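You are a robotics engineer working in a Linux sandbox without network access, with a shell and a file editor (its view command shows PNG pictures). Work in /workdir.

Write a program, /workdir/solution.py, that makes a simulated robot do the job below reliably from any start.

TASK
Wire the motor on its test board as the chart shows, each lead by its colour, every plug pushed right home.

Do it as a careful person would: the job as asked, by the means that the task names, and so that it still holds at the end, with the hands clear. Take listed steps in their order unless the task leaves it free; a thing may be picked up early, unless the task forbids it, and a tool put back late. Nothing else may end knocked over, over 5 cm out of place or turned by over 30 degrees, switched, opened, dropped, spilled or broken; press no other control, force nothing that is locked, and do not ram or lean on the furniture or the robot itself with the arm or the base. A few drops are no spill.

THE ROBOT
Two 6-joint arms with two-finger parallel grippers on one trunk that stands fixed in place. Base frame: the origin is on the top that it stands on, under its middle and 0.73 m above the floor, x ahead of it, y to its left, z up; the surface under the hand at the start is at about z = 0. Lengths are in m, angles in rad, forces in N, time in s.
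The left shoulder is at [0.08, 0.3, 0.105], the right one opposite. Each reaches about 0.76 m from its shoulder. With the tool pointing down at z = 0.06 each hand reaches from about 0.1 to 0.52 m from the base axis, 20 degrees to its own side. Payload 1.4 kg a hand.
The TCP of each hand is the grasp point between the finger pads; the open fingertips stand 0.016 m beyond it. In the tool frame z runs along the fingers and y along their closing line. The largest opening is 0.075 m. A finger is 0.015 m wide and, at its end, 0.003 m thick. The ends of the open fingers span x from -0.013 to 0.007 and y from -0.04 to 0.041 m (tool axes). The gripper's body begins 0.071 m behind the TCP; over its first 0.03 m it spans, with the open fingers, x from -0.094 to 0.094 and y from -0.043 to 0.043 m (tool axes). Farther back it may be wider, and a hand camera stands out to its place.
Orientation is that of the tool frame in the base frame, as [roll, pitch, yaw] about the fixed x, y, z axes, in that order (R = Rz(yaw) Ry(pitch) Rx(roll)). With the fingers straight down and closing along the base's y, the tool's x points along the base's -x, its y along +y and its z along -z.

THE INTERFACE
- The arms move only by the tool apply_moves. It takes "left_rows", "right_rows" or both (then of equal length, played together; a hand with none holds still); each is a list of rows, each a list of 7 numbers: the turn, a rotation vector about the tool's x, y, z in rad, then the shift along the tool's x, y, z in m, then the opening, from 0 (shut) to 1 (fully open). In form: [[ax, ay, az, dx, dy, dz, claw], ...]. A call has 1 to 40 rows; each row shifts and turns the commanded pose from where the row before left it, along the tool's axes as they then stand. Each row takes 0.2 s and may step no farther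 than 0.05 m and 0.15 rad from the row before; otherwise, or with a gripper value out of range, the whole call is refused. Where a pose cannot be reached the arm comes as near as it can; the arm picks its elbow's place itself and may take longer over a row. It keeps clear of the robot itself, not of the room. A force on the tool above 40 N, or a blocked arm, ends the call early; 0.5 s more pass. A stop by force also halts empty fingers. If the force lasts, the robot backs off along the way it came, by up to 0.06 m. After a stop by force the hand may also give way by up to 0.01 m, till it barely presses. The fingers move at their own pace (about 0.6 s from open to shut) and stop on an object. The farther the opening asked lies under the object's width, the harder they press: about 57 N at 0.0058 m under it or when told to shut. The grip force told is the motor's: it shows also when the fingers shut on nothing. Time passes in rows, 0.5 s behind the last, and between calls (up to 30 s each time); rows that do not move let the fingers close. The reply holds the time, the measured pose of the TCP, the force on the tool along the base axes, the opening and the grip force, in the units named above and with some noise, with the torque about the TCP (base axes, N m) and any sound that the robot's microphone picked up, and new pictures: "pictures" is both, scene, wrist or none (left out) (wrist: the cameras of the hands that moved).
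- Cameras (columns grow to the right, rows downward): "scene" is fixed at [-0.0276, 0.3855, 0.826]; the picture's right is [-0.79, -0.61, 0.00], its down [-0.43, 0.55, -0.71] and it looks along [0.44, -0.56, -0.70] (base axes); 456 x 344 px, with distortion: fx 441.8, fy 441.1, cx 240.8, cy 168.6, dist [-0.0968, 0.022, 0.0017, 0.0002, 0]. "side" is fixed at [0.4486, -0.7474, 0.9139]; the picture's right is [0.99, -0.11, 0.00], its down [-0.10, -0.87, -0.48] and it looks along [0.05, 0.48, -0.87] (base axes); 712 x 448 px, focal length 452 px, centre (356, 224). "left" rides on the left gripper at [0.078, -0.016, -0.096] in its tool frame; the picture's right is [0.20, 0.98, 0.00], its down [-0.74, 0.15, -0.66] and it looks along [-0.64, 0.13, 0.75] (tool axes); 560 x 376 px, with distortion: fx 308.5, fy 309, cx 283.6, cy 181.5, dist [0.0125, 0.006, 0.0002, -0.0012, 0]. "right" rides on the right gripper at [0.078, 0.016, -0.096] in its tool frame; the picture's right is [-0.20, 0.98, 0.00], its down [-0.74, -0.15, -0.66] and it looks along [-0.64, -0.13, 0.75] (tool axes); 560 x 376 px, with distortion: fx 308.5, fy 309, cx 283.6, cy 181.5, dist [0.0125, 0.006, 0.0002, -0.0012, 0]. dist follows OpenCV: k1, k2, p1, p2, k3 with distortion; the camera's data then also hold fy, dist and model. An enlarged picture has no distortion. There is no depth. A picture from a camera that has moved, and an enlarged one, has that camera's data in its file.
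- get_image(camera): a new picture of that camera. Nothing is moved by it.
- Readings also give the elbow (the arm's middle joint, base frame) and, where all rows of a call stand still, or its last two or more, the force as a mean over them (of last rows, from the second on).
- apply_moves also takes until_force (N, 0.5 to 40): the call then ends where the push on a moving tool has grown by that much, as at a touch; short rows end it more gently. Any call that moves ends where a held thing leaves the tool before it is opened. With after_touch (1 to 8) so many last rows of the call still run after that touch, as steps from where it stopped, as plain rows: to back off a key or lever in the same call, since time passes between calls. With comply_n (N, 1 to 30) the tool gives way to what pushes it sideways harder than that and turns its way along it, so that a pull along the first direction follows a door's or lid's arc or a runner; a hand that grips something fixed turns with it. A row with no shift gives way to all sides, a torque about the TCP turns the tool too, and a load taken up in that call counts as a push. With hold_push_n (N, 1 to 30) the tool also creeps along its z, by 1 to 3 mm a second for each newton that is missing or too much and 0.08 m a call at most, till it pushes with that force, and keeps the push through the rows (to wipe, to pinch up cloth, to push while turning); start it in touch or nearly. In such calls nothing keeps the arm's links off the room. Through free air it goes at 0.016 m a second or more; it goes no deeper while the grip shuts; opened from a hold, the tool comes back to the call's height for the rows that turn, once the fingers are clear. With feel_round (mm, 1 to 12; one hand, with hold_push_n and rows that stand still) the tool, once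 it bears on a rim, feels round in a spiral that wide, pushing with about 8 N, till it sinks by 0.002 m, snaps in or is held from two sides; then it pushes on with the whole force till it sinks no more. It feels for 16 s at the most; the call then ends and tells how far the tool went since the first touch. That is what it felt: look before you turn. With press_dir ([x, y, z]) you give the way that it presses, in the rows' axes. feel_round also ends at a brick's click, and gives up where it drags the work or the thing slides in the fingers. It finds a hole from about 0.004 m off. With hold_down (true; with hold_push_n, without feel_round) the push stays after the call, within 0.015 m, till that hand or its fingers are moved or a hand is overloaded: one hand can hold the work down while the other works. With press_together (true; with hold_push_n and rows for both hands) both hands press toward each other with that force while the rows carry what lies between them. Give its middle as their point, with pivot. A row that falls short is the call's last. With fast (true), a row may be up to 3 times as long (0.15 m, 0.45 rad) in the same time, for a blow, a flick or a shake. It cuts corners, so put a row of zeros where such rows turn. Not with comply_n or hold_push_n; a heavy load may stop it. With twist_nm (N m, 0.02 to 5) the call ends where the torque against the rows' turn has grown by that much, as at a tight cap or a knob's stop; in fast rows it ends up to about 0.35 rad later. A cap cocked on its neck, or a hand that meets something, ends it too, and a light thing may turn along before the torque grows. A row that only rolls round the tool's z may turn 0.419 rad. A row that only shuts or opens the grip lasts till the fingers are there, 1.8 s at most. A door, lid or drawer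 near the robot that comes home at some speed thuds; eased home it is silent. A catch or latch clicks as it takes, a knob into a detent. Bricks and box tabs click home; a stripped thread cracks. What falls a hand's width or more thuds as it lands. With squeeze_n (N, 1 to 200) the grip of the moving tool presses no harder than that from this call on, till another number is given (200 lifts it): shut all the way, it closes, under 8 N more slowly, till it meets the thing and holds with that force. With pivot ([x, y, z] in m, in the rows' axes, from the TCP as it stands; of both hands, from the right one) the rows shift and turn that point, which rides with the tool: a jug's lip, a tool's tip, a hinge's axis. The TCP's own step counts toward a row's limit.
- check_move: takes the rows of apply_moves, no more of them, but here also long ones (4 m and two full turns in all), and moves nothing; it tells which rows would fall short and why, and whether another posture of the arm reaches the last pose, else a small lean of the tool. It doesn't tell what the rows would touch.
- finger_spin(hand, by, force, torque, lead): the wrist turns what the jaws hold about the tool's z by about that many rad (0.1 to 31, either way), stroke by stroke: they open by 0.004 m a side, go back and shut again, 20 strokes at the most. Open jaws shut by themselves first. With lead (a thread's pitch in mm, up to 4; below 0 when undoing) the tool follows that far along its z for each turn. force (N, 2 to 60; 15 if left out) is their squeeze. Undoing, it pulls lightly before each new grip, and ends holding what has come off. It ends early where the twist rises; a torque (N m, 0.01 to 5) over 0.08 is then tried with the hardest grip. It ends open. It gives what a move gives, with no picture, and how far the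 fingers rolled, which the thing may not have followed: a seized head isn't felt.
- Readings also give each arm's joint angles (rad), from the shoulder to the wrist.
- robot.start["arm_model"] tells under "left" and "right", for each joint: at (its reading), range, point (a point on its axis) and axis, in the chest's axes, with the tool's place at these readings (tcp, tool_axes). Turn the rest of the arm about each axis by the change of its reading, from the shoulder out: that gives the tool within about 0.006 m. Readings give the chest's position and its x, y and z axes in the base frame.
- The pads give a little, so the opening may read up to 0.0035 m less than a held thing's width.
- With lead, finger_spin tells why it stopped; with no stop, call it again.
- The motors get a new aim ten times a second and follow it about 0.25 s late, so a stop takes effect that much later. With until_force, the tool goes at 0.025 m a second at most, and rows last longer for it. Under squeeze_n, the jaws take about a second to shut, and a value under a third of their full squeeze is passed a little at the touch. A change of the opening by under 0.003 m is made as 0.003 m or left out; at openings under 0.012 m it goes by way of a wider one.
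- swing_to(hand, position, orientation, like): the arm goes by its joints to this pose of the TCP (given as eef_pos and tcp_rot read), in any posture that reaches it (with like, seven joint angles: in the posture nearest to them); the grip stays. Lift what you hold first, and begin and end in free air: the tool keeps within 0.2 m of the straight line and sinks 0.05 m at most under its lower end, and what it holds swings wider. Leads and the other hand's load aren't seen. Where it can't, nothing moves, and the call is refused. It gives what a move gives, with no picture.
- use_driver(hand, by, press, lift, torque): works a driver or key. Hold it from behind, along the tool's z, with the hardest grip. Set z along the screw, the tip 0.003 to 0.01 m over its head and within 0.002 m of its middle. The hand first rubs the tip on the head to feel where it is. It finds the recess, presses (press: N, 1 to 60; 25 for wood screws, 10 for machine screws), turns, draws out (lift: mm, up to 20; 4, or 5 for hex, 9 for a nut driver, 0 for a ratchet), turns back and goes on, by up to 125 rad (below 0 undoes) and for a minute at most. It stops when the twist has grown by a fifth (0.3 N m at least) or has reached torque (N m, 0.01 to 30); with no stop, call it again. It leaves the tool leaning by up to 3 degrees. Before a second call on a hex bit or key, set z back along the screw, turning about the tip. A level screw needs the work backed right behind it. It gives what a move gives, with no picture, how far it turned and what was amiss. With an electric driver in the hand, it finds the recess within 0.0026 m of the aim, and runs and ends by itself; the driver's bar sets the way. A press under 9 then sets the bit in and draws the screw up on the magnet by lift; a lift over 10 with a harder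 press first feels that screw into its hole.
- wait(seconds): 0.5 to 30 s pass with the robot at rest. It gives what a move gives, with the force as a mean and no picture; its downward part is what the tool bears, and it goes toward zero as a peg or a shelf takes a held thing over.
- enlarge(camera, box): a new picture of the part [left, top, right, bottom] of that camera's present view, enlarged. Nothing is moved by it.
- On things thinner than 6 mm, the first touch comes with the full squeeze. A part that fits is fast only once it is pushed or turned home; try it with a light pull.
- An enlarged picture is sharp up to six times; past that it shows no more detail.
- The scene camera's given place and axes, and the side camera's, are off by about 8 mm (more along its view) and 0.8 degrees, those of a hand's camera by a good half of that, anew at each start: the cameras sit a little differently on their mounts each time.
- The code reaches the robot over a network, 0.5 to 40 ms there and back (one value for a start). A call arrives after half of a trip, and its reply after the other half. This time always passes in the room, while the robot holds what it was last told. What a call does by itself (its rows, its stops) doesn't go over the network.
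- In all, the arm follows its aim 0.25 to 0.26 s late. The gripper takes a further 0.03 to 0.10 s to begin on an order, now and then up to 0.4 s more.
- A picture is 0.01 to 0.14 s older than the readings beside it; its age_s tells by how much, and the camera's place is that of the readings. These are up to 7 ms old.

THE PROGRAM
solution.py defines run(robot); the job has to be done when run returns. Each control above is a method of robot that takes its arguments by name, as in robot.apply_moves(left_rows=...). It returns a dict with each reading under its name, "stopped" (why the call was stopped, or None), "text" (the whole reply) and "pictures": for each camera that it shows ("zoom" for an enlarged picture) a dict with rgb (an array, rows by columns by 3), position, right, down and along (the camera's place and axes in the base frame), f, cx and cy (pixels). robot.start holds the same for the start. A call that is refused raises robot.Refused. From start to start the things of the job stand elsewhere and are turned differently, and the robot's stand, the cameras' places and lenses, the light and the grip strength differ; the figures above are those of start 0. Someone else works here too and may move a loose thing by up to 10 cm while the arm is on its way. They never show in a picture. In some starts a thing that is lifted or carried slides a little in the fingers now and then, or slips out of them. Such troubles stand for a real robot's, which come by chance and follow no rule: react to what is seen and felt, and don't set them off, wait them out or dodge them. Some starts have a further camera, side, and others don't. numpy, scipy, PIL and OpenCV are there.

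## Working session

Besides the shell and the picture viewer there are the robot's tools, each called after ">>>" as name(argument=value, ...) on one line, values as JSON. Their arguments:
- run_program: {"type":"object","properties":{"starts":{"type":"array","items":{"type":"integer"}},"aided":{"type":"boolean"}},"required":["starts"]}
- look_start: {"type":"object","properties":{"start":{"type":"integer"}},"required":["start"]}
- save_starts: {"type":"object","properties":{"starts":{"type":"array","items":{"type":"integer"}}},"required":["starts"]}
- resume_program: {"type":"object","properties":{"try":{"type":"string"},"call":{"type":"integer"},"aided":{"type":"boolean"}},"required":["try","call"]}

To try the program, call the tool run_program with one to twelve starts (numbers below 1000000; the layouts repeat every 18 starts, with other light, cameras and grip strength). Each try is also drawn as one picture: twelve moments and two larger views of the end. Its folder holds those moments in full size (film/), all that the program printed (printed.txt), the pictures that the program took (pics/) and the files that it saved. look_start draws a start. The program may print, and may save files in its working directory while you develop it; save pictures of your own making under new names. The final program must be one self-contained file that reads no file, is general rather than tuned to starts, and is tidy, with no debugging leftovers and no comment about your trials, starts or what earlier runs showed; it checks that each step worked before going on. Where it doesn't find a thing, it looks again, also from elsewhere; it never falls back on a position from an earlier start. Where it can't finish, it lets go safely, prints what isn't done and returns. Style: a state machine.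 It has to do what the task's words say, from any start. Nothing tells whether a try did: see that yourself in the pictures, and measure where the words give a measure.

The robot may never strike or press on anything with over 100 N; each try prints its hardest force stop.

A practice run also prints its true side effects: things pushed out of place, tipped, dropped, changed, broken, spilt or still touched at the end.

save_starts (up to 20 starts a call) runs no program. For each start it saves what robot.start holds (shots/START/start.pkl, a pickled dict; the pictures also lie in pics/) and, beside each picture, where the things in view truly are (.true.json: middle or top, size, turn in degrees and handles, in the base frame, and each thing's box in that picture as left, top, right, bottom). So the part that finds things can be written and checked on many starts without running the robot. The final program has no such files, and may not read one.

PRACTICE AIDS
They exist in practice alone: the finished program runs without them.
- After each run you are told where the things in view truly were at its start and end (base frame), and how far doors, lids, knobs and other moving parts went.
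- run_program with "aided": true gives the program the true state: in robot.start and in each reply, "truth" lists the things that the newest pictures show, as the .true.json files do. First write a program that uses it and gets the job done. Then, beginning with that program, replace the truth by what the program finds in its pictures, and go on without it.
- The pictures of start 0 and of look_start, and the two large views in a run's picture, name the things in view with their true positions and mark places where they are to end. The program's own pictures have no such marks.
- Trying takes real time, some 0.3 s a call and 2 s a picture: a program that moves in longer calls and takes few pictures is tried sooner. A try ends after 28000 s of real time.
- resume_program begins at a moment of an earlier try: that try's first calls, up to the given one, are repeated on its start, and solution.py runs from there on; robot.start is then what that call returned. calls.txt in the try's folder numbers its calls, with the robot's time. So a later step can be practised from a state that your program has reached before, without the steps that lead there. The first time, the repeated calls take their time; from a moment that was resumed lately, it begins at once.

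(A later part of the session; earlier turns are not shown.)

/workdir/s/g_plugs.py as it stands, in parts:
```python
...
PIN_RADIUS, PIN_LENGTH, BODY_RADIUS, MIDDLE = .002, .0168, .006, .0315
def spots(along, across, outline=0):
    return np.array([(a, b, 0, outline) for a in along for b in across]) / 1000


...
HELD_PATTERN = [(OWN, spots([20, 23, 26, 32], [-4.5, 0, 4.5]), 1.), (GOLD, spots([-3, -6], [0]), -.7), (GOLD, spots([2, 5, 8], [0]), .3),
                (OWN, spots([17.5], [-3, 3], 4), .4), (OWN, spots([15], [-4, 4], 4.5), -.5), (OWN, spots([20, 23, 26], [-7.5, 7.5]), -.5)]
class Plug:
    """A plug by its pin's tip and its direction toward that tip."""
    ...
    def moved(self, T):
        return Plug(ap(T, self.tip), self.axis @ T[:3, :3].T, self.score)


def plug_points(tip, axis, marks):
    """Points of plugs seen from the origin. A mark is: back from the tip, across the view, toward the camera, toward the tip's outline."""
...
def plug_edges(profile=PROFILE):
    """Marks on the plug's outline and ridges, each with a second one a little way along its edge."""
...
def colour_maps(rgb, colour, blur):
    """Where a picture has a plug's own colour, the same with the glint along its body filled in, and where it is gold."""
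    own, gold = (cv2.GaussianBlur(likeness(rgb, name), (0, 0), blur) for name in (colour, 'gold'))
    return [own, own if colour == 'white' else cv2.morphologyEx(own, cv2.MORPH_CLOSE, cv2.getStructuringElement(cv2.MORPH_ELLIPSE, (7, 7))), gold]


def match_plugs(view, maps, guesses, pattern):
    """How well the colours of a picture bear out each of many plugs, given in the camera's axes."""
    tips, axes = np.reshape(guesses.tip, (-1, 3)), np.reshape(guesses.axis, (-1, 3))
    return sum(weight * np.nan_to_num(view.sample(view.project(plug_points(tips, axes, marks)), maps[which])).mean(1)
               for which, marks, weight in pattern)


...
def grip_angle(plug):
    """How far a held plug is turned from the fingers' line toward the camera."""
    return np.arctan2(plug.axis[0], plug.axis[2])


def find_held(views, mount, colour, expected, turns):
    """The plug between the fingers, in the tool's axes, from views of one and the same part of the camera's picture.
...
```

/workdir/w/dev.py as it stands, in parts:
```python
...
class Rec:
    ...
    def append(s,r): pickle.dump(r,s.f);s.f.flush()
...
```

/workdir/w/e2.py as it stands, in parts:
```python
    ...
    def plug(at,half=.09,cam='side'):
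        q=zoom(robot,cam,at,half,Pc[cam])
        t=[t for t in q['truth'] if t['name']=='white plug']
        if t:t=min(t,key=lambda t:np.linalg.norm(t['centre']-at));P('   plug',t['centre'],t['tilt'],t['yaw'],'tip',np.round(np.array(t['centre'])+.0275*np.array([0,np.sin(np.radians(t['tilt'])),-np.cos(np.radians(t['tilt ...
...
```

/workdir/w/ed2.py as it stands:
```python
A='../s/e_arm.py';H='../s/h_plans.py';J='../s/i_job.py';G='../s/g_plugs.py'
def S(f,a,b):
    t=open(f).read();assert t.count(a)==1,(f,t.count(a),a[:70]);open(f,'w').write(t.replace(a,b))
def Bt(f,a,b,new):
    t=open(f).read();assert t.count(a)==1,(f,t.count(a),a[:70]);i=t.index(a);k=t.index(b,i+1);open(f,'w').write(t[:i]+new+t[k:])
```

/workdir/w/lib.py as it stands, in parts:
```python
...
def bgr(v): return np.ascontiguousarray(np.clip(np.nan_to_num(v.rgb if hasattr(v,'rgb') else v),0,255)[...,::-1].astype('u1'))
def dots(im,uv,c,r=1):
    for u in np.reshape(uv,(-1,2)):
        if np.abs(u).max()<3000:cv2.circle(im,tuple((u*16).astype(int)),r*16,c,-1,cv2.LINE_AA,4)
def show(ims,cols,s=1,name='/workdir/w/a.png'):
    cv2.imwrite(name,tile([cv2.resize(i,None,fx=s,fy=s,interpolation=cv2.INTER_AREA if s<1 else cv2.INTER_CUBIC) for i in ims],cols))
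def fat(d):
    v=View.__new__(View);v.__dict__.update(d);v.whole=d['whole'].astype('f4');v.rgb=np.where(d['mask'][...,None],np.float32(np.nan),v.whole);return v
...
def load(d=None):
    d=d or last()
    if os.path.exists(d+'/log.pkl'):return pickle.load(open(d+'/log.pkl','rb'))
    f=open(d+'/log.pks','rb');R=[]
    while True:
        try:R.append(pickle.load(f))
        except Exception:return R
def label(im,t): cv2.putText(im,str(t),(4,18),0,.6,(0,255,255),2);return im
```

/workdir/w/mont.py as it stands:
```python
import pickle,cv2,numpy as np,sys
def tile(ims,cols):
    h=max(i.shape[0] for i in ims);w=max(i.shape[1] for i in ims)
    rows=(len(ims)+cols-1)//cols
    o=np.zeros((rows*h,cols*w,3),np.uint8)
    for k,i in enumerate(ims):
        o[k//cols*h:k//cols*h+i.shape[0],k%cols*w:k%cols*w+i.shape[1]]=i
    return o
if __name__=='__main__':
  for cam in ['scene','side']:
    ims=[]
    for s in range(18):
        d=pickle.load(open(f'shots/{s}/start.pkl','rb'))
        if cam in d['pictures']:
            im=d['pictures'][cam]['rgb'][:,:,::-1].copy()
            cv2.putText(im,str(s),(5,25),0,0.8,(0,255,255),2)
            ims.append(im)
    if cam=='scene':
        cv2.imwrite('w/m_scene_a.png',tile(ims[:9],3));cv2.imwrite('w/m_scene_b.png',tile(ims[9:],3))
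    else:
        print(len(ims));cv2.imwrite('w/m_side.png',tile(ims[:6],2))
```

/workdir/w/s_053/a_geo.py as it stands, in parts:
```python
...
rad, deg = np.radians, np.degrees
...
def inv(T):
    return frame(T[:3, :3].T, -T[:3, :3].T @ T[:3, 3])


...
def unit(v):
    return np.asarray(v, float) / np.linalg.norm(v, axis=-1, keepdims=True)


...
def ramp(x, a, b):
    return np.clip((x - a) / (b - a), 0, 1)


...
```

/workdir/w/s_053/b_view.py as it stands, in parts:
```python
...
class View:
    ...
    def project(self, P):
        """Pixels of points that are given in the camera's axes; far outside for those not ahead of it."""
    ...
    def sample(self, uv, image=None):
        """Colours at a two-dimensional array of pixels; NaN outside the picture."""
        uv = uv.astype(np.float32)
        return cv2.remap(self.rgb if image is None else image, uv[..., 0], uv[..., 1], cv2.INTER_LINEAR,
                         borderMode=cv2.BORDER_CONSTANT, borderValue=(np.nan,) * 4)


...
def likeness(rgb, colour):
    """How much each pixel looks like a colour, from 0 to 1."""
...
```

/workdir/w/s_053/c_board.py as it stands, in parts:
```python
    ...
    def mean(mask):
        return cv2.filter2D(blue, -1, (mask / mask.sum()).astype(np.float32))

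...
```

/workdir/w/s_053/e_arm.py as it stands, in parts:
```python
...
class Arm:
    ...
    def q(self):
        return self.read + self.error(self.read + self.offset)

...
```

View /workdir/w/a.png

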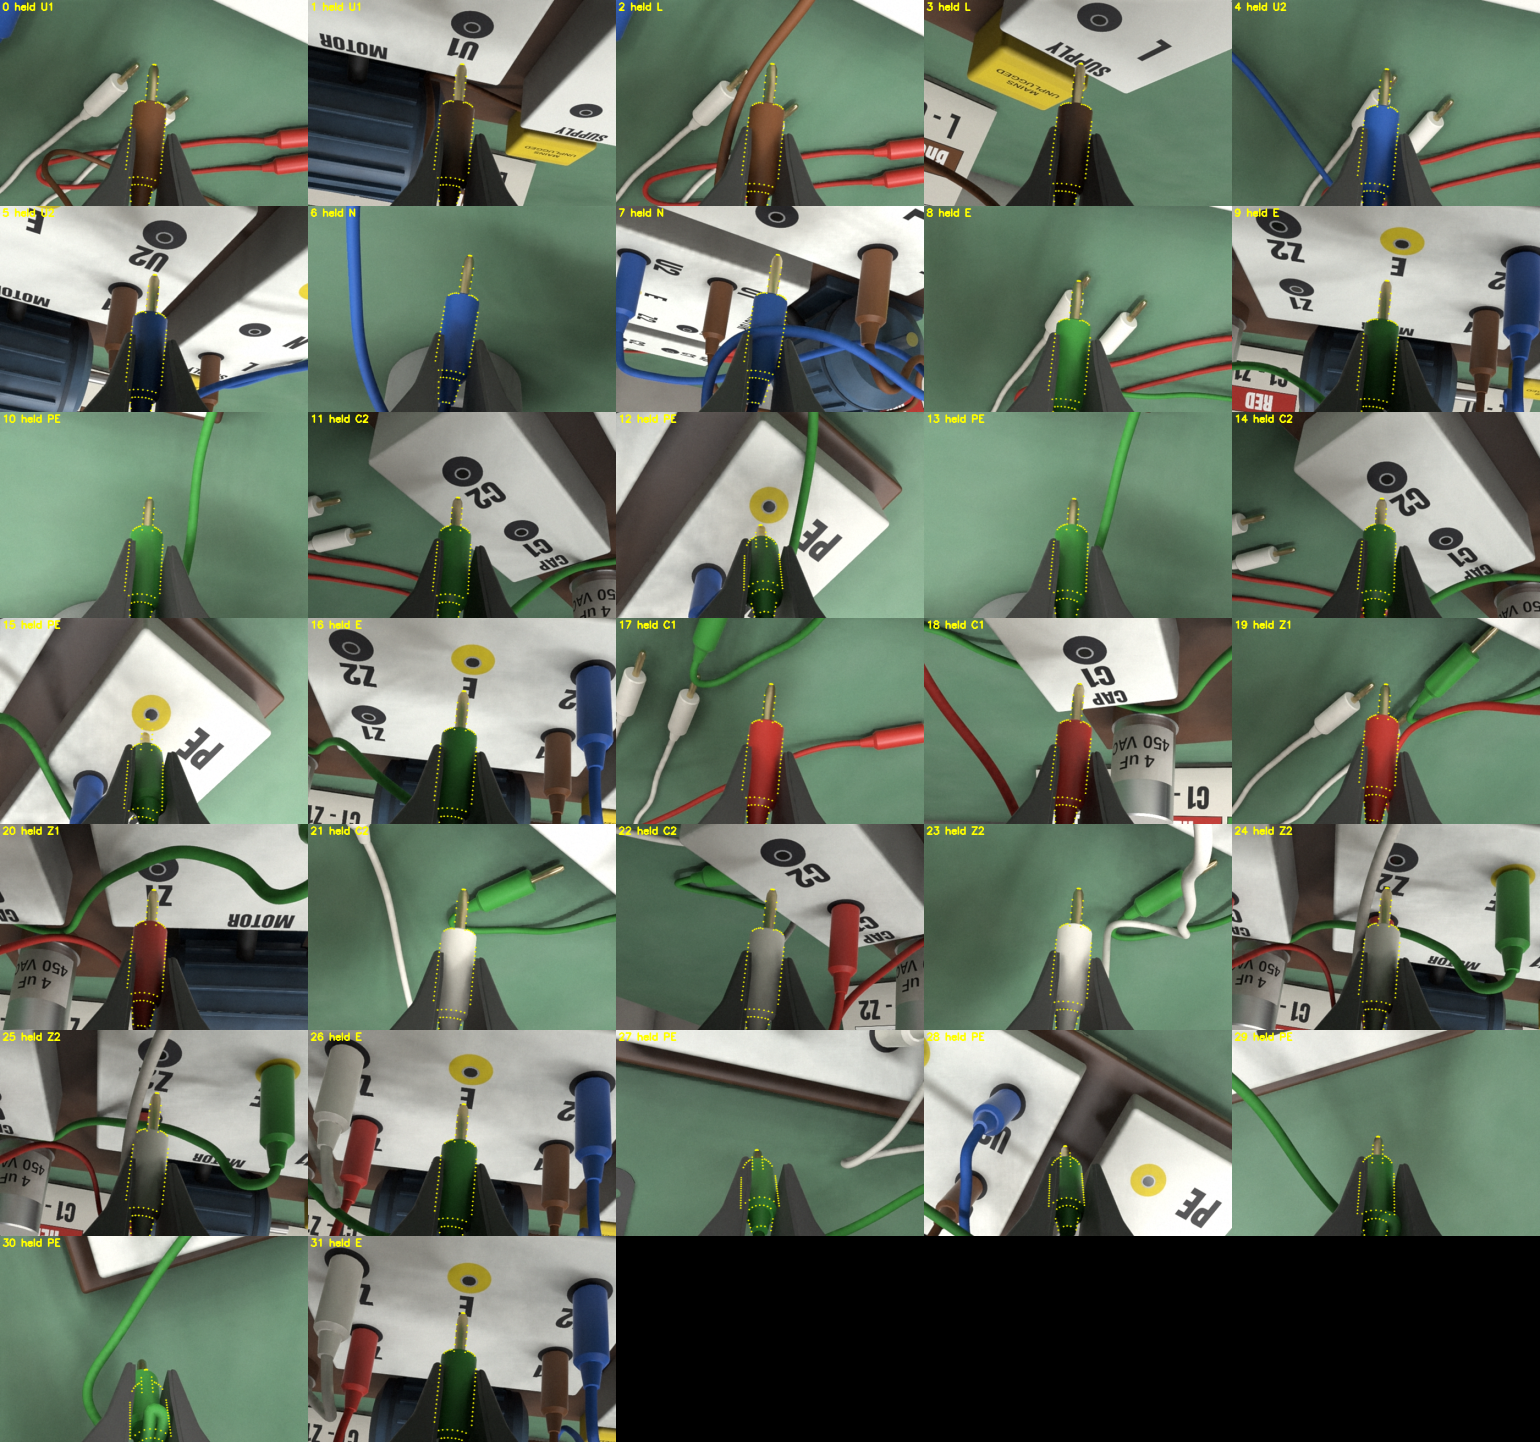

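```bash
cd /workdir; for s in 64 82 47 65 89 71; do echo == $s; awk '/^move_over green/{f=1;n=0} f{n++; if($0!~/pull|board|out /)print substr($0,1,170)} /^(release|TROUBLE)/{if(f&&n>1)f=0}' runs/053_start$s/log.txt | head -44; done
```

```text
== 64
move_over green C2 call 859
  hold ('C2', 'PE') left -3 4.08
  regripped 0.0107 [ 0.5  0.4 -0.3 -0.1  0.1  0.5]
hover green PE call 887
  plugging left 1.86 50
  held [-3.717  0.258 42.452] [-2.677  0.193] 0.55
TROUBLE the plug in the hand is not seen
move_over green C2 call 1002
  hold ('C2', 'PE') left -3 4.08
  regripped 0.0113 [-0.2 -0.9  1.   0.1 -0.3 -0.6]
hover green PE call 1030
  plugging left 1.86 50
  held [-3.638 -0.324 39.778] [-3.64  -0.338] 0.67
aim green PE call 1044
  aimed 0.6 [-0.2  0.3 -3.6 -0.5 -0.3  0.3]
enter green PE call 1055
  entry [1.3 1.7 1.1] [1.5 1.3 3.5] [1.6 0.8 6.1] N [ 1.8  0.7  8.7  0.8 -1.4  0.1]
press green PE call 1063
  press 9:8.8/10.1 11.5:9.6/13.1 14:10.1/15.5 16.5:10.7/16.4 18:14.9/15.6* 20:15.4/22.4* [ 3.1  0.9 15.4  0.7 -2.2  0.2]
release green PE call 1077
== 82
move_over green C2 call 811
  hold ('C2', 'PE') left -3 4.05
  regripped 0.0106 [-0.2 -0.3 -1.1  0.1 -0.1 -0.2]
hover green PE call 839
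  plugging left 1.88 50
  held [-4.145  0.171 42.523] [-2.653 -0.189] 0.56
TROUBLE the plug in the hand is not seen
move_over green C2 call 955
  hold ('C2', 'PE') left -3 4.05
  regripped 0.0106 [ 0.5  0.   0.9  0.3 -0.8 -0.1]
hover green PE call 987
  plugging left 1.88 50
  held [ 2.239  0.067 40.347] [13.295  0.191] 0.53
TROUBLE the plug in the hand is not seen
== 47
move_over green C2 call 838
  hold ('C2', 'PE') left 9 2.89
  regripped 0.0106 [ 0.3 -0.   1.4 -0.2 -0.   0.1]
hover green PE call 866
  plugging left 1.29 50
  held [ 1.939  0.159 41.226] [ 9.272 -0.016] 0.84
aim green PE call 880
  aimed 0.7 [-0.3 -0.4 -3.  -0.1 -0.4  0.3]
enter green PE call 889
  entry [0.4 1.  2.4] [0.3 0.6 2.4] [0.2 0.4 2.6] [0.7 0.1 4.5] N [ 0.8  0.4  9.4  0.2 -0.6 -0.8]
press green PE call 899
  press 9:10.2/9.2 11.5:11.9/11.5 14:16.6/14.2* 16.5:16.7/18.8* [ 0.9 -0.1 16.7 -0.4 -1.4 -0.8]
release green PE call 909
== 65
move_over green C2 call 928
  hold ('C2', 'PE') left 9 2.91
  regripped 0.0106 [ 0.2 -0.1  1.1 -0.1 -0.2  0.1]
hover green PE call 956
  plugging left 1.29 50
  held [ 2.234  0.092 41.717] [ 8.986 -0.049] 0.8
aim green PE call 970
  aimed 0.5 [-0.3  0.3 -3.4  0.  -0.4  0.2]
enter green PE call 979
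  entry [0.3 0.5 2.2] [0.2 0.4 2.3] [0.3 0.3 2.3] [0.2 0.3 2.4] [0.7 0.3 4.3] N [ 0.6  0.2  9.2  0.4 -0.3 -0.2]
press green PE call 991
  press 9:9.7/8.7 11.5:11.3/12.9 14:12.4/14.8 16.5:16.5/17.7* 18:16.6/22.0* [ 0.8  0.  16.6  0.2 -1.2 -0.3]
release green PE call 1003
== 89
move_over green C2 call 764
  hold ('C2', 'PE') left 5 3.1
  regripped 0.0106 [0.1 0.4 0.8 0.5 0.  0.1]
hover green PE call 792
  plugging left 1.32 50
  held [ 1.033 -0.001 39.611] [ 5.083 -0.018] 0.79
aim green PE call 806
  aimed 0.6 [-0.3 -0.1 -2.6 -0.2 -0.7  0.1]
enter green PE call 813
  entry [0.3 0.5 1.8] [0.1 0.3 1.9] [0.2 0.2 2.8] [ 0.1 -0.2  4. ] N [ 0.1 -0.4  9.  -0.5 -0.5  0. ]
press green PE call 823
  press 9:10.0/9.7 11.5:11.6/13.3 14:12.1/16.3 16.5:16.1/17.9* 18:16.3/22.5* [ 0.5 -0.9 16.3 -0.7 -1.2 -0.1]
release green PE call 835
== 71
move_over green C2 call 856
  hold ('C2', 'PE') left 5 3.09
  regripped 0.0106 [-0.7  0.1 -0.5  0.1 -0.1 -0.1]
hover green PE call 884
  plugging left 1.32 50
  held [ 1.03  -0.215 42.356] [4.676 0.09 ] 0.71
aim green PE call 898
  aimed 0.8 [ 0.6 -0.2 -3.4 -0.1 -0.3 -0.3]
enter green PE call 913
  entry [ 0.6 -0.   1.9] [0.5 0.1 2.9] [ 0.4 -0.8  6.6] N [ 0.4 -0.8  6.6 -0.3 -0.9  0.1]
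press green PE call 919
  press 9:9.9/9.3 11.5:11.6/13.7 14:16.1/13.1* 16.5:16.2/20.7* [ 0.7 -1.1 16.2 -0.5 -1.6  0.2]
release green PE call 929
```

```bash
cd /workdir/w; cat > t70.py <<'E'
exec(open('/workdir/w/lib.py').read())
if not os.path.exists('heldPE.pkl'):
    out=[]
    for d in sorted(glob.glob('/workdir/runs/053*')):
        R=[r for r in load(d) if r['tag']=='held']
        out+=[(d[-7:],n,r) for n,r in enumerate(R) if abs(deg(np.arctan2(r['before'][1][0],r['before'][1][2])))<20 or n%7==0]
    pickle.dump(out,open('heldPE.pkl','wb'))
ims=[]
for d,n,r in pickle.load(open('heldPE.pkl','rb')):
    views=[fat(v) for v in r['views']]+[fat(r['v'])]
    exp=Plug(*r['before']);old=Plug(*r['held'])
    p=find_held(views,r['mount'],r['colour'],exp,rad(np.arange(-15,26,5)))
    maps=np.mean([colour_maps(v.whole,r['colour'],2) for v in views],0)
    m=match_plugs(views[0],maps,p.moved(inv(r['mount'])),HELD_PATTERN)[0]
    print(d,n,r['colour'],r['socket'],'exp %.0f'%deg(grip_angle(exp)),'old %.1f'%deg(grip_angle(old)),'new %.1f'%deg(grip_angle(p)),'d',((p.tip-old.tip)*1000).round(1),'%.2f = edges %.2f pat %.2f'%(p.score,(p.score-.3*m)/.7,m))
    if abs(deg(grip_angle(exp)))<12:
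        im=bgr(views[-1].whole);q=p.moved(inv(r['mount']));dots(im,views[0].project(plug_points(q.tip,q.axis,plug_edges()[0])),(0,255,255));ims.append(label(im[100:,170:400].copy(),f'{d[-2:]} {n}'))
show(ims,6,1)
E
python3 t70.py
```

```text
start40 0 brown U1 exp 29 old 32.9 new 32.9 d [0. 0. 0.] 0.91 = edges 0.74 pat 1.29
start40 7 blue U2 exp 30 old 31.9 new 31.9 d [0. 0. 0.] 0.99 = edges 0.78 pat 1.49
start40 14 red C1 exp 29 old 19.4 new 19.4 d [0. 0. 0.] 0.96 = edges 0.77 pat 1.41
start40 15 red C1 exp 19 old 18.8 new 18.8 d [0. 0. 0.] 1.00 = edges 0.78 pat 1.51
start47 0 brown U1 exp 29 old 34.6 new 34.6 d [0. 0. 0.] 1.02 = edges 0.83 pat 1.44
start47 7 blue N exp 33 old 33.3 new 33.3 d [0. 0. 0.] 0.82 = edges 0.69 pat 1.14
start47 11 green PE exp 13 old 19.5 new 19.5 d [0. 0. 0.] 0.93 = edges 0.73 pat 1.41
start47 12 green C2 exp 19 old 19.5 new 19.5 d [0. 0. 0.] 0.93 = edges 0.75 pat 1.35
start47 13 green PE exp 9 old 9.3 new 9.3 d [0. 0. 0.] 0.84 = edges 0.73 pat 1.10
start47 14 red C1 exp 29 old 30.7 new 30.7 d [0. 0. 0.] 1.00 = edges 0.83 pat 1.42
start47 21 white Z2 exp 33 old 32.1 new 32.1 d [0. 0. 0.] 0.88 = edges 0.78 pat 1.11
start54 0 brown U1 exp 29 old 32.0 new 32.0 d [0. 0. 0.] 0.96 = edges 0.77 pat 1.39
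start54 7 blue N exp 26 old 37.1 new 37.1 d [0. 0. 0.] 0.97 = edges 0.78 pat 1.41
start54 14 red C1 exp 33 old 34.8 new 34.8 d [0. 0. 0.] 1.05 = edges 0.83 pat 1.56
start54 21 white Z2 exp 29 old 30.2 new 30.2 d [0. 0. 0.] 0.74 = edges 0.67 pat 0.91
start64 0 brown U1 exp 29 old 31.0 new 31.0 d [0. 0. 0.] 1.01 = edges 0.81 pat 1.46
start64 7 blue N exp 26 old 30.2 new 30.2 d [0. 0. 0.] 0.99 = edges 0.75 pat 1.57
start64 11 green PE exp 13 old 19.0 new 19.0 d [0. 0. 0.] 0.80 = edges 0.68 pat 1.06
start64 12 green C2 exp 19 old 19.7 new 19.7 d [0. 0. 0.] 0.97 = edges 0.80 pat 1.37
start64 13 green PE exp -3 old -2.7 new -2.7 d [0. 0. 0.] 0.55 = edges 0.61 pat 0.40
start64 14 green PE exp 13 old 21.6 new 21.6 d [0. 0. 0.] 0.93 = edges 0.68 pat 1.50
start64 16 green PE exp -3 old -3.6 new -3.6 d [0. 0. 0.] 0.67 = edges 0.70 pat 0.62
start64 21 white C2 exp 29 old 32.3 new 32.3 d [0. 0. 0.] 0.97 = edges 0.79 pat 1.37
start65 0 brown U1 exp 29 old 33.4 new 33.4 d [0. 0. 0.] 1.02 = edges 0.82 pat 1.47
start65 7 blue U2 exp 31 old 31.6 new 31.6 d [ 0. -0. -0.] 0.93 = edges 0.74 pat 1.38
start65 12 green PE exp 13 old 23.6 new 23.6 d [0. 0. 0.] 0.98 = edges 0.76 pat 1.50
start65 14 green PE exp 9 old 9.0 new 9.0 d [0. 0. 0.] 0.80 = edges 0.74 pat 0.95
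start65 21 white Z2 exp 26 old 27.2 new 27.2 d [0. 0. 0.] 1.00 = edges 0.78 pat 1.50
start71 0 brown U1 exp 29 old 32.8 new 32.8 d [0. 0. 0.] 0.98 = edges 0.79 pat 1.42
start71 7 blue N exp 26 old 33.0 new 33.0 d [0. 0. 0.] 0.97 = edges 0.72 pat 1.57
start71 11 green PE exp 13 old 19.3 new 19.3 d [0. 0. 0.] 0.96 = edges 0.74 pat 1.49
start71 12 green C2 exp 19 old 19.3 new 19.3 d [0. 0. 0.] 1.01 = edges 0.79 pat 1.51
start71 13 green PE exp 5 old 4.7 new 4.7 d [0. 0. 0.] 0.71 = edges 0.73 pat 0.67
start71 14 red C1 exp 29 old 33.4 new 33.4 d [0. 0. 0.] 1.01 = edges 0.84 pat 1.42
start71 21 white Z2 exp 30 old 28.9 new 28.9 d [0. 0. 0.] 0.78 = edges 0.66 pat 1.06
start82 0 brown U1 exp 29 old 34.9 new 34.9 d [0. 0. 0.] 0.97 = edges 0.79 pat 1.39
start82 7 blue N exp 40 old 40.0 new 40.0 d [0. 0. 0.] 0.88 = edges 0.67 pat 1.38
start82 10 green PE exp 13 old 22.4 new 22.4 d [0. 0. 0.] 0.95 = edges 0.77 pat 1.38
start82 12 green PE exp -3 old -2.7 new -2.7 d [0. 0. 0.] 0.56 = edges 0.61 pat 0.46
start82 13 green PE exp 13 old 18.0 new 18.0 d [0. 0. 0.] 0.96 = edges 0.77 pat 1.39
start82 14 green C2 exp 18 old 18.6 new 18.6 d [0. 0. 0.] 0.93 = edges 0.79 pat 1.27
start82 15 green PE exp -3 old 13.3 new 13.3 d [0. 0. 0.] 0.53 = edges 0.54 pat 0.48
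start82 21 white C2 exp 29 old 35.8 new 35.8 d [0. 0. 0.] 0.99 = edges 0.81 pat 1.41
start82 27 green PE exp -6 old -6.8 new -6.8 d [0. 0. 0.] 0.61 = edges 0.53 pat 0.81
start82 28 green PE exp -7 old -2.7 new -2.7 d [0. 0. 0.] 0.61 = edges 0.53 pat 0.79
start82 29 green PE exp -6 old 6.8 new 6.8 d [0. 0. 0.] 0.87 = edges 0.73 pat 1.19
start82 30 green PE exp -6 old -5.3 new -5.3 d [0. 0. 0.] 0.60 = edges 0.38 pat 1.12
start89 0 brown U1 exp 29 old 31.9 new 31.9 d [0. 0. 0.] 0.95 = edges 0.79 pat 1.30
start89 7 blue N exp 35 old 36.9 new 36.9 d [0. 0. 0.] 0.95 = edges 0.78 pat 1.34
start89 10 green PE exp 13 old 23.6 new 23.6 d [0. 0. 0.] 0.96 = edges 0.72 pat 1.52
start89 12 green PE exp 5 old 5.1 new 5.1 d [0. 0. 0.] 0.79 = edges 0.75 pat 0.89
start89 14 red C1 exp 34 old 35.7 new 35.7 d [0. 0. 0.] 1.03 = edges 0.81 pat 1.53
```

View /workdir/w/a.png

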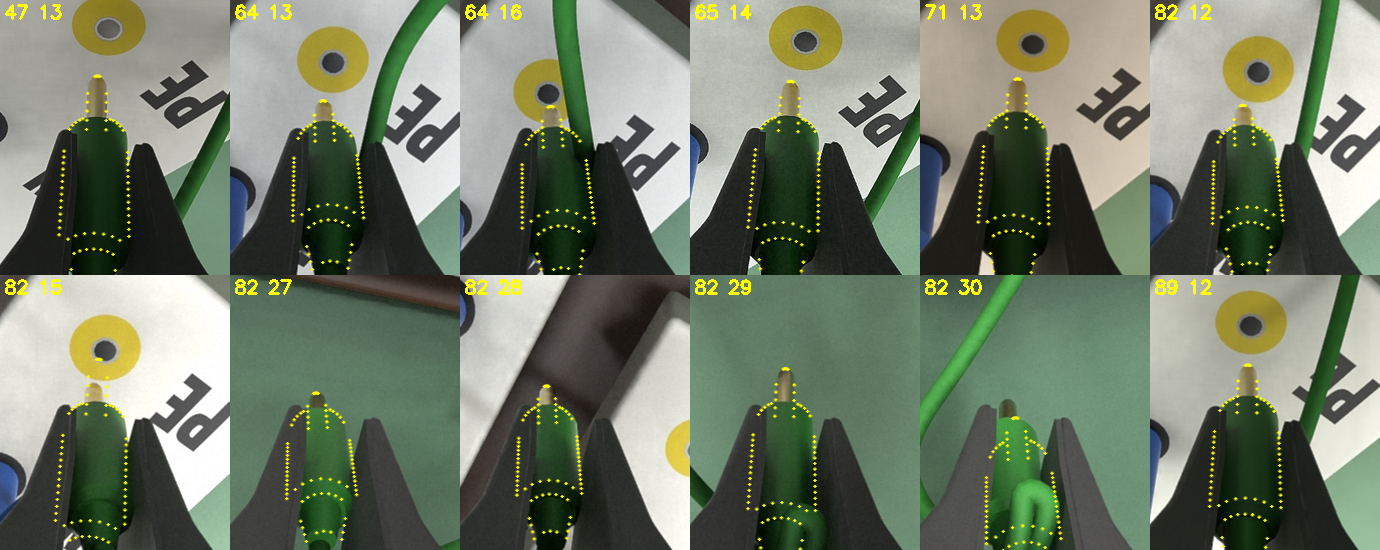

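```bash
cd /workdir/w; cat > t71.py <<'E'
exec(open('/workdir/w/lib.py').read())
for d,n,r in pickle.load(open('heldPE.pkl','rb')):
    v=fat(r['v']);q=Plug(*r['held']).moved(inv(r['mount']))
    def st(rgb):
        c=np.log(rgb+4);a,b=c[...,0]-c[...,1]-.02,c[...,2]-c[...,1]+.06;return np.hypot(a,b),deg(np.arctan2(b,a))
    s,h=st(v.sample(v.project(plug_points(q.tip,q.axis,spots([1,2,3,4,5,6],[-1.2,-.6,0,.6,1.2])))[None],v.whole)[0])
    y=v.whole[likeness(v.whole,'yellow')>.9]
    print(d,n,np.percentile(s,[10,50,90]).round(2),np.percentile(h,[10,50,90]).round(),'Y',*( [np.percentile(x,[10,50,90]).round(2) for x in st(y)] if len(y)>500 else []))
E
python3 t71.py
```

```text
start40 0 [0.26 0.32 0.45] [-112.  -88.  -74.] Y
start40 7 [0.26 0.29 0.33] [-90. -73. -69.] Y [1.18 1.49 1.55] [-86.21 -85.84 -85.07]
start40 14 [0.29 0.36 0.44] [-110.  -88.  -75.] Y
start40 15 [0.22 0.27 0.28] [-74. -72. -70.] Y
start47 0 [0.28 0.31 0.47] [-113.  -87.  -77.] Y
start47 7 [0.24 0.29 0.31] [-80. -76. -74.] Y [0.99 1.07 1.11] [-86.16 -84.25 -82.62]
start47 11 [0.28 0.31 0.4 ] [-107.  -84.  -77.] Y
start47 12 [0.24 0.28 0.32] [-89. -78. -75.] Y
start47 13 [0.25 0.31 0.4 ] [-77. -76. -74.] Y [1.01 1.07 1.16] [-85.83 -85.41 -85.03]
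start47 14 [0.27 0.34 0.49] [-114.  -90.  -77.] Y
start47 21 [0.26 0.3  0.36] [-96. -80. -77.] Y [1.03 1.16 1.35] [-86.43 -82.23 -80.56]
start54 0 [0.38 0.4  0.51] [-101.  -84.  -73.] Y
start54 7 [0.37 0.4  0.48] [-104.  -80.  -73.] Y
start54 14 [0.35 0.36 0.39] [-73. -71. -70.] Y
start54 21 [0.35 0.38 0.41] [-81. -72. -70.] Y
start64 0 [0.23 0.26 0.39] [-120.  -87.  -77.] Y
start64 7 [0.23 0.27 0.29] [-99. -81. -76.] Y
start64 11 [0.26 0.36 0.56] [-118. -103.  -85.] Y
start64 12 [0.2  0.23 0.26] [-86. -79. -74.] Y
start64 13 [0.17 0.34 0.45] [-79. -77. -76.] Y [0.97 0.98 1.01] [-86.8  -86.28 -85.74]
start64 14 [0.24 0.28 0.39] [-112.  -88.  -79.] Y
start64 16 [0.17 0.23 0.26] [-82. -78. -75.] Y [0.97 0.99 1.02] [-86.79 -86.27 -85.8 ]
start64 21 [0.22 0.3  0.42] [-125.  -96.  -79.] Y
start65 0 [0.26 0.31 0.51] [-116.  -93.  -82.] Y
start65 7 [0.26 0.29 0.33] [-93. -83. -78.] Y [1.03 1.09 1.14] [-87.66 -87.1  -86.5 ]
start65 12 [0.27 0.31 0.46] [-113.  -91.  -82.] Y
start65 14 [0.23 0.34 0.49] [-83. -82. -78.] Y [1.01 1.08 1.16] [-87.51 -86.83 -86.15]
start65 21 [0.25 0.33 0.52] [-118.  -93.  -82.] Y
start71 0 [0.38 0.43 0.51] [-105.  -77.  -69.] Y
start71 7 [0.38 0.39 0.43] [-89. -73. -68.] Y
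start71 11 [0.37 0.4  0.5 ] [-100.  -78.  -69.] Y
start71 12 [0.34 0.36 0.4 ] [-76. -70. -67.] Y
start71 13 [0.33 0.4  0.53] [-71. -69. -68.] Y [1.08 1.13 1.17] [-82.97 -82.61 -82.15]
start71 14 [0.36 0.41 0.52] [-110.  -82.  -68.] Y
start71 21 [0.35 0.39 0.44] [-83. -70. -67.] Y [0.98 1.28 1.53] [-85.32 -81.24 -77.96]
start82 0 [0.28 0.33 0.43] [-118.  -88.  -77.] Y
start82 7 [0.24 0.27 0.3 ] [-83. -76. -73.] Y
start82 10 [0.25 0.3  0.45] [-113.  -88.  -77.] Y
start82 12 [0.19 0.37 0.52] [-78. -76. -74.] Y [0.98 1.03 1.1 ] [-85.67 -85.12 -84.59]
start82 13 [0.26 0.3  0.43] [-111.  -88.  -77.] Y
start82 14 [0.22 0.27 0.29] [-83. -76. -73.] Y
start82 15 [0.1  0.99 1.02] [-85. -85. -78.] Y [0.97 1.   1.05] [-85.52 -85.08 -84.62]
start82 21 [0.24 0.32 0.43] [-119.  -94.  -77.] Y
start82 27 [0.29 0.33 0.74] [-133. -107.  -78.] Y
start82 28 [0.16 0.23 0.38] [-82. -77. -71.] Y [0.96 0.98 1.02] [-86.74 -85.59 -85.  ]
start82 29 [0.26 0.27 0.41] [-110.  -81.  -73.] Y
start82 30 [1.01 1.04 1.06] [-137. -136. -135.] Y
start89 0 [0.3  0.35 0.45] [-110.  -86.  -78.] Y
start89 7 [0.28 0.31 0.33] [-80. -77. -76.] Y
start89 10 [0.29 0.3  0.45] [-109.  -84.  -78.] Y
start89 12 [0.26 0.32 0.37] [-79. -77. -76.] Y [0.97 0.99 1.02] [-85.95 -85.6  -85.14]
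start89 14 [0.26 0.29 0.32] [-78. -77. -76.] Y
```

```bash
cd /workdir/w; cat > e.py <<'E'
from ed2 import *
V='../s/b_view.py'
S(V,"like *= ramp(bright, 45, 90)","like *= ramp(strength, .9, .7) * ramp(bright, 45, 90)")
S(G,'''        free = (np.abs(across) < .0058) | (uv[:, 1] < np.interp(uv[:, 0], *fingertips.T) - 3)
''','''        free = (np.abs(across) < .0058) | (uv[:, 1] < np.interp(uv[:, 0], *fingertips.T) - 3)
        behind_body = .9 * BODY_RADIUS / np.tan(np.arccos(unit(plug.tip) @ plug.axis))
        free &= (back < max(PIN_LENGTH - behind_body, .001)) | (back >= PIN_LENGTH - 1e-4)
''')
E
python3 e.py; python3 t70.py
```

```text
start40 0 brown U1 exp 29 old 32.9 new 32.9 d [-0.  0.  0.] 0.92 = edges 0.77 pat 1.29
start40 7 blue U2 exp 30 old 31.9 new 31.9 d [-0.   0.   0.1] 1.02 = edges 0.81 pat 1.49
start40 14 red C1 exp 29 old 19.4 new 19.3 d [ 0.1 -0.  -0.1] 0.98 = edges 0.80 pat 1.41
start40 15 red C1 exp 19 old 18.8 new 18.8 d [ 0. -0. -0.] 1.02 = edges 0.81 pat 1.51
start47 0 brown U1 exp 29 old 34.6 new 34.5 d [ 0.1 -0.  -0.2] 1.02 = edges 0.83 pat 1.44
start47 7 blue N exp 33 old 33.3 new 33.3 d [0. 0. 0.] 0.82 = edges 0.69 pat 1.14
start47 11 green PE exp 13 old 19.5 new 19.3 d [ 0.2 -0.  -0.3] 0.95 = edges 0.76 pat 1.41
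start47 12 green C2 exp 19 old 19.5 new 19.5 d [ 0. -0. -0.] 0.94 = edges 0.77 pat 1.34
start47 13 green PE exp 9 old 9.3 new 9.1 d [ 0.2 -0.  -0.3] 0.88 = edges 0.79 pat 1.10
start47 14 red C1 exp 29 old 30.7 new 30.7 d [ 0.  -0.  -0.1] 1.02 = edges 0.86 pat 1.42
start47 21 white Z2 exp 33 old 32.1 new 32.1 d [-0. -0.  0.] 0.89 = edges 0.80 pat 1.11
start54 0 brown U1 exp 29 old 32.0 new 32.0 d [ 0.  0. -0.] 0.97 = edges 0.78 pat 1.39
start54 7 blue N exp 26 old 37.1 new 37.0 d [ 0.   0.  -0.1] 1.00 = edges 0.82 pat 1.40
start54 14 red C1 exp 33 old 34.8 new 34.8 d [-0. -0.  0.] 1.07 = edges 0.86 pat 1.56
start54 21 white Z2 exp 29 old 30.2 new 30.2 d [ 0. -0. -0.] 0.75 = edges 0.68 pat 0.91
start64 0 brown U1 exp 29 old 31.0 new 30.9 d [ 0.   0.  -0.1] 1.02 = edges 0.84 pat 1.46
start64 7 blue N exp 26 old 30.2 new 30.2 d [-0. -0.  0.] 1.00 = edges 0.76 pat 1.57
start64 11 green PE exp 13 old 19.0 new 19.2 d [-0.1  0.   0.3] 0.80 = edges 0.69 pat 1.07
start64 12 green C2 exp 19 old 19.7 new 19.7 d [ 0.  -0.  -0.1] 0.99 = edges 0.82 pat 1.37
start64 13 green PE exp -3 old -2.7 new -2.3 d [-0.9  0.3  1.5] 0.56 = edges 0.62 pat 0.44
start64 14 green PE exp 13 old 21.6 new 21.0 d [ 0.5 -0.2 -1.2] 0.96 = edges 0.74 pat 1.50
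start64 16 green PE exp -3 old -3.6 new -3.6 d [-0.1  0.   0.2] 0.69 = edges 0.72 pat 0.62
start64 21 white C2 exp 29 old 32.3 new 32.3 d [ 0. -0. -0.] 0.98 = edges 0.82 pat 1.37
start65 0 brown U1 exp 29 old 33.4 new 33.5 d [-0. -0.  0.] 1.03 = edges 0.84 pat 1.47
start65 7 blue U2 exp 31 old 31.6 new 31.6 d [ 0. -0. -0.] 0.94 = edges 0.75 pat 1.38
start65 12 green PE exp 13 old 23.6 new 23.6 d [ 0.  -0.  -0.1] 1.00 = edges 0.79 pat 1.50
start65 14 green PE exp 9 old 9.0 new 9.0 d [ 0.  0. -0.] 0.83 = edges 0.77 pat 0.98
start65 21 white Z2 exp 26 old 27.2 new 27.2 d [ 0. -0. -0.] 1.02 = edges 0.82 pat 1.50
start71 0 brown U1 exp 29 old 32.8 new 32.8 d [-0.  0.  0.] 1.00 = edges 0.82 pat 1.42
start71 7 blue N exp 26 old 33.0 new 32.9 d [ 0.1 -0.  -0.1] 0.99 = edges 0.74 pat 1.57
start71 11 green PE exp 13 old 19.3 new 19.3 d [-0. -0.  0.] 0.98 = edges 0.76 pat 1.49
start71 12 green C2 exp 19 old 19.3 new 19.3 d [ 0. -0. -0.] 1.03 = edges 0.83 pat 1.51
start71 13 green PE exp 5 old 4.7 new 4.0 d [ 2.3 -0.4 -4. ] 0.79 = edges 0.79 pat 0.79
start71 14 red C1 exp 29 old 33.4 new 32.4 d [ 0.9 -0.3 -1.9] 1.01 = edges 0.84 pat 1.41
start71 21 white Z2 exp 30 old 28.9 new 28.8 d [-0. -0. -0.] 0.80 = edges 0.68 pat 1.06
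start82 0 brown U1 exp 29 old 34.9 new 34.0 d [ 0.8 -0.2 -1.9] 0.95 = edges 0.76 pat 1.38
start82 7 blue N exp 40 old 40.0 new 39.9 d [ 0.  -0.  -0.1] 0.88 = edges 0.67 pat 1.38
start82 10 green PE exp 13 old 22.4 new 22.4 d [ 0. -0.  0.] 0.96 = edges 0.78 pat 1.38
start82 12 green PE exp -3 old -2.7 new -2.6 d [-0.1  0.1  0.3] 0.65 = edges 0.68 pat 0.58
start82 13 green PE exp 13 old 18.0 new 17.9 d [ 0. -0. -0.] 0.98 = edges 0.80 pat 1.39
start82 14 green C2 exp 18 old 18.6 new 18.7 d [-0.   0.   0.1] 0.95 = edges 0.82 pat 1.27
start82 15 green PE exp -3 old 13.3 new -3.5 d [-5.7  0.   0.1] 0.63 = edges 0.73 pat 0.39
start82 21 white C2 exp 29 old 35.8 new 35.9 d [-0.1 -0.   0.3] 1.01 = edges 0.83 pat 1.41
start82 27 green PE exp -6 old -6.8 new -6.6 d [-0.3  0.2  0.6] 0.67 = edges 0.61 pat 0.81
start82 28 green PE exp -7 old -2.7 new -2.7 d [ 0.1  0.1 -0.2] 0.65 = edges 0.59 pat 0.78
start82 29 green PE exp -6 old 6.8 new 6.9 d [-0.   0.   0.1] 0.91 = edges 0.79 pat 1.19
start82 30 green PE exp -6 old -5.3 new -6.9 d [ 4.5 -1.7 -7.3] 0.62 = edges 0.50 pat 0.92
start89 0 brown U1 exp 29 old 31.9 new 32.0 d [-0.1  0.   0.2] 0.97 = edges 0.82 pat 1.31
start89 7 blue N exp 35 old 36.9 new 36.9 d [-0.  0.  0.] 0.96 = edges 0.80 pat 1.34
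start89 10 green PE exp 13 old 23.6 new 23.6 d [ 0. -0. -0.] 0.98 = edges 0.75 pat 1.52
start89 12 green PE exp 5 old 5.1 new 5.1 d [ 0.   0.  -0.1] 0.86 = edges 0.81 pat 0.96
start89 14 red C1 exp 34 old 35.7 new 35.7 d [-0. -0.  0.] 1.05 = edges 0.84 pat 1.53
```

View /workdir/w/a.png

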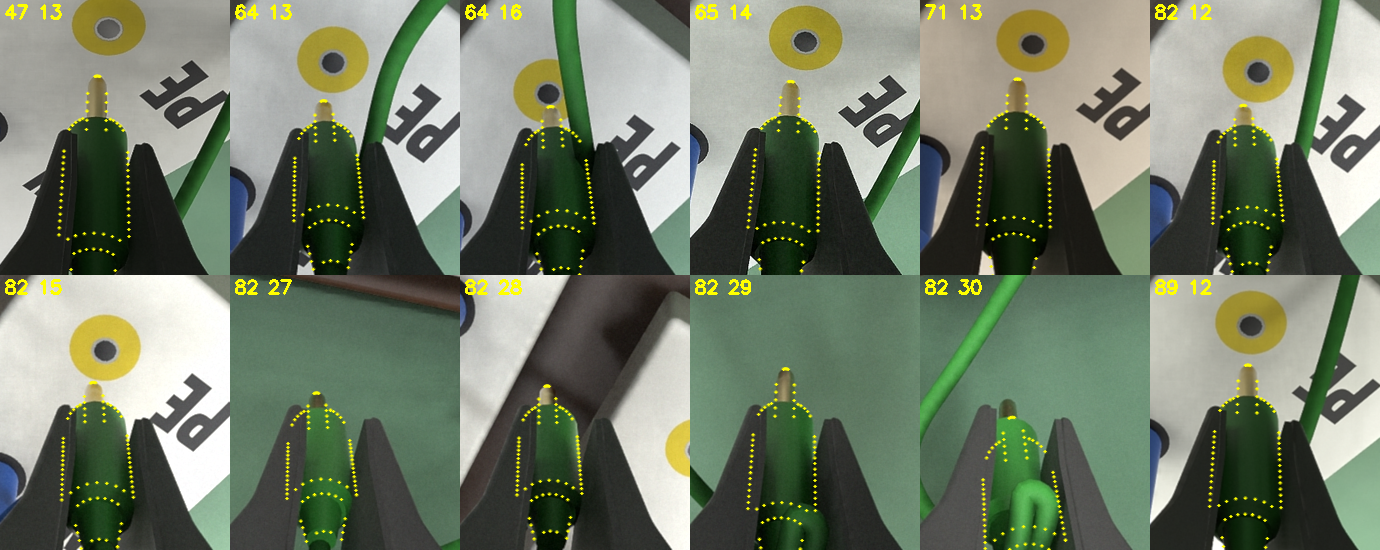

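```bash
cd /workdir/w; cat > e.py <<'E'
from ed2 import *
S(J,"        if plug.score < .6:\n","        if plug.score < np.interp(grip_angle(plug), rad([0, 15]), [.5, .6]):\n")
E
python3 e.py; ls ../runs/053_start89 ../runs/053_start89/film; python3 f.py 053_start89 film 5 .6 | tail -1; cp a.png b.png; python3 - <<'E'
exec(open('/workdir/w/lib.py').read())
ims=[]
for s in (89,71,47,65,64,54):
    R=[r for r in load(f'/workdir/runs/053_start{s}') if r['tag']=='film'];ims.append(label(np.ascontiguousarray(R[-1]['im'][...,::-1]),s))
show(ims,3,1.1)
E
```

```text
../runs/053_start89:
calls.pkl
calls.txt
film
film.png
log.pks
log.txt
pics
printed.txt
solution.py

../runs/053_start89/film:
00_0s.png
01_48s.png
02_90s.png
03_156s.png
04_220s.png
05_347s.png
06_487s.png
07_717s.png
08_843s.png
09_1042s.png
10_1220s.png
11_1431s.png
/workdir/runs/053_start89 41
```

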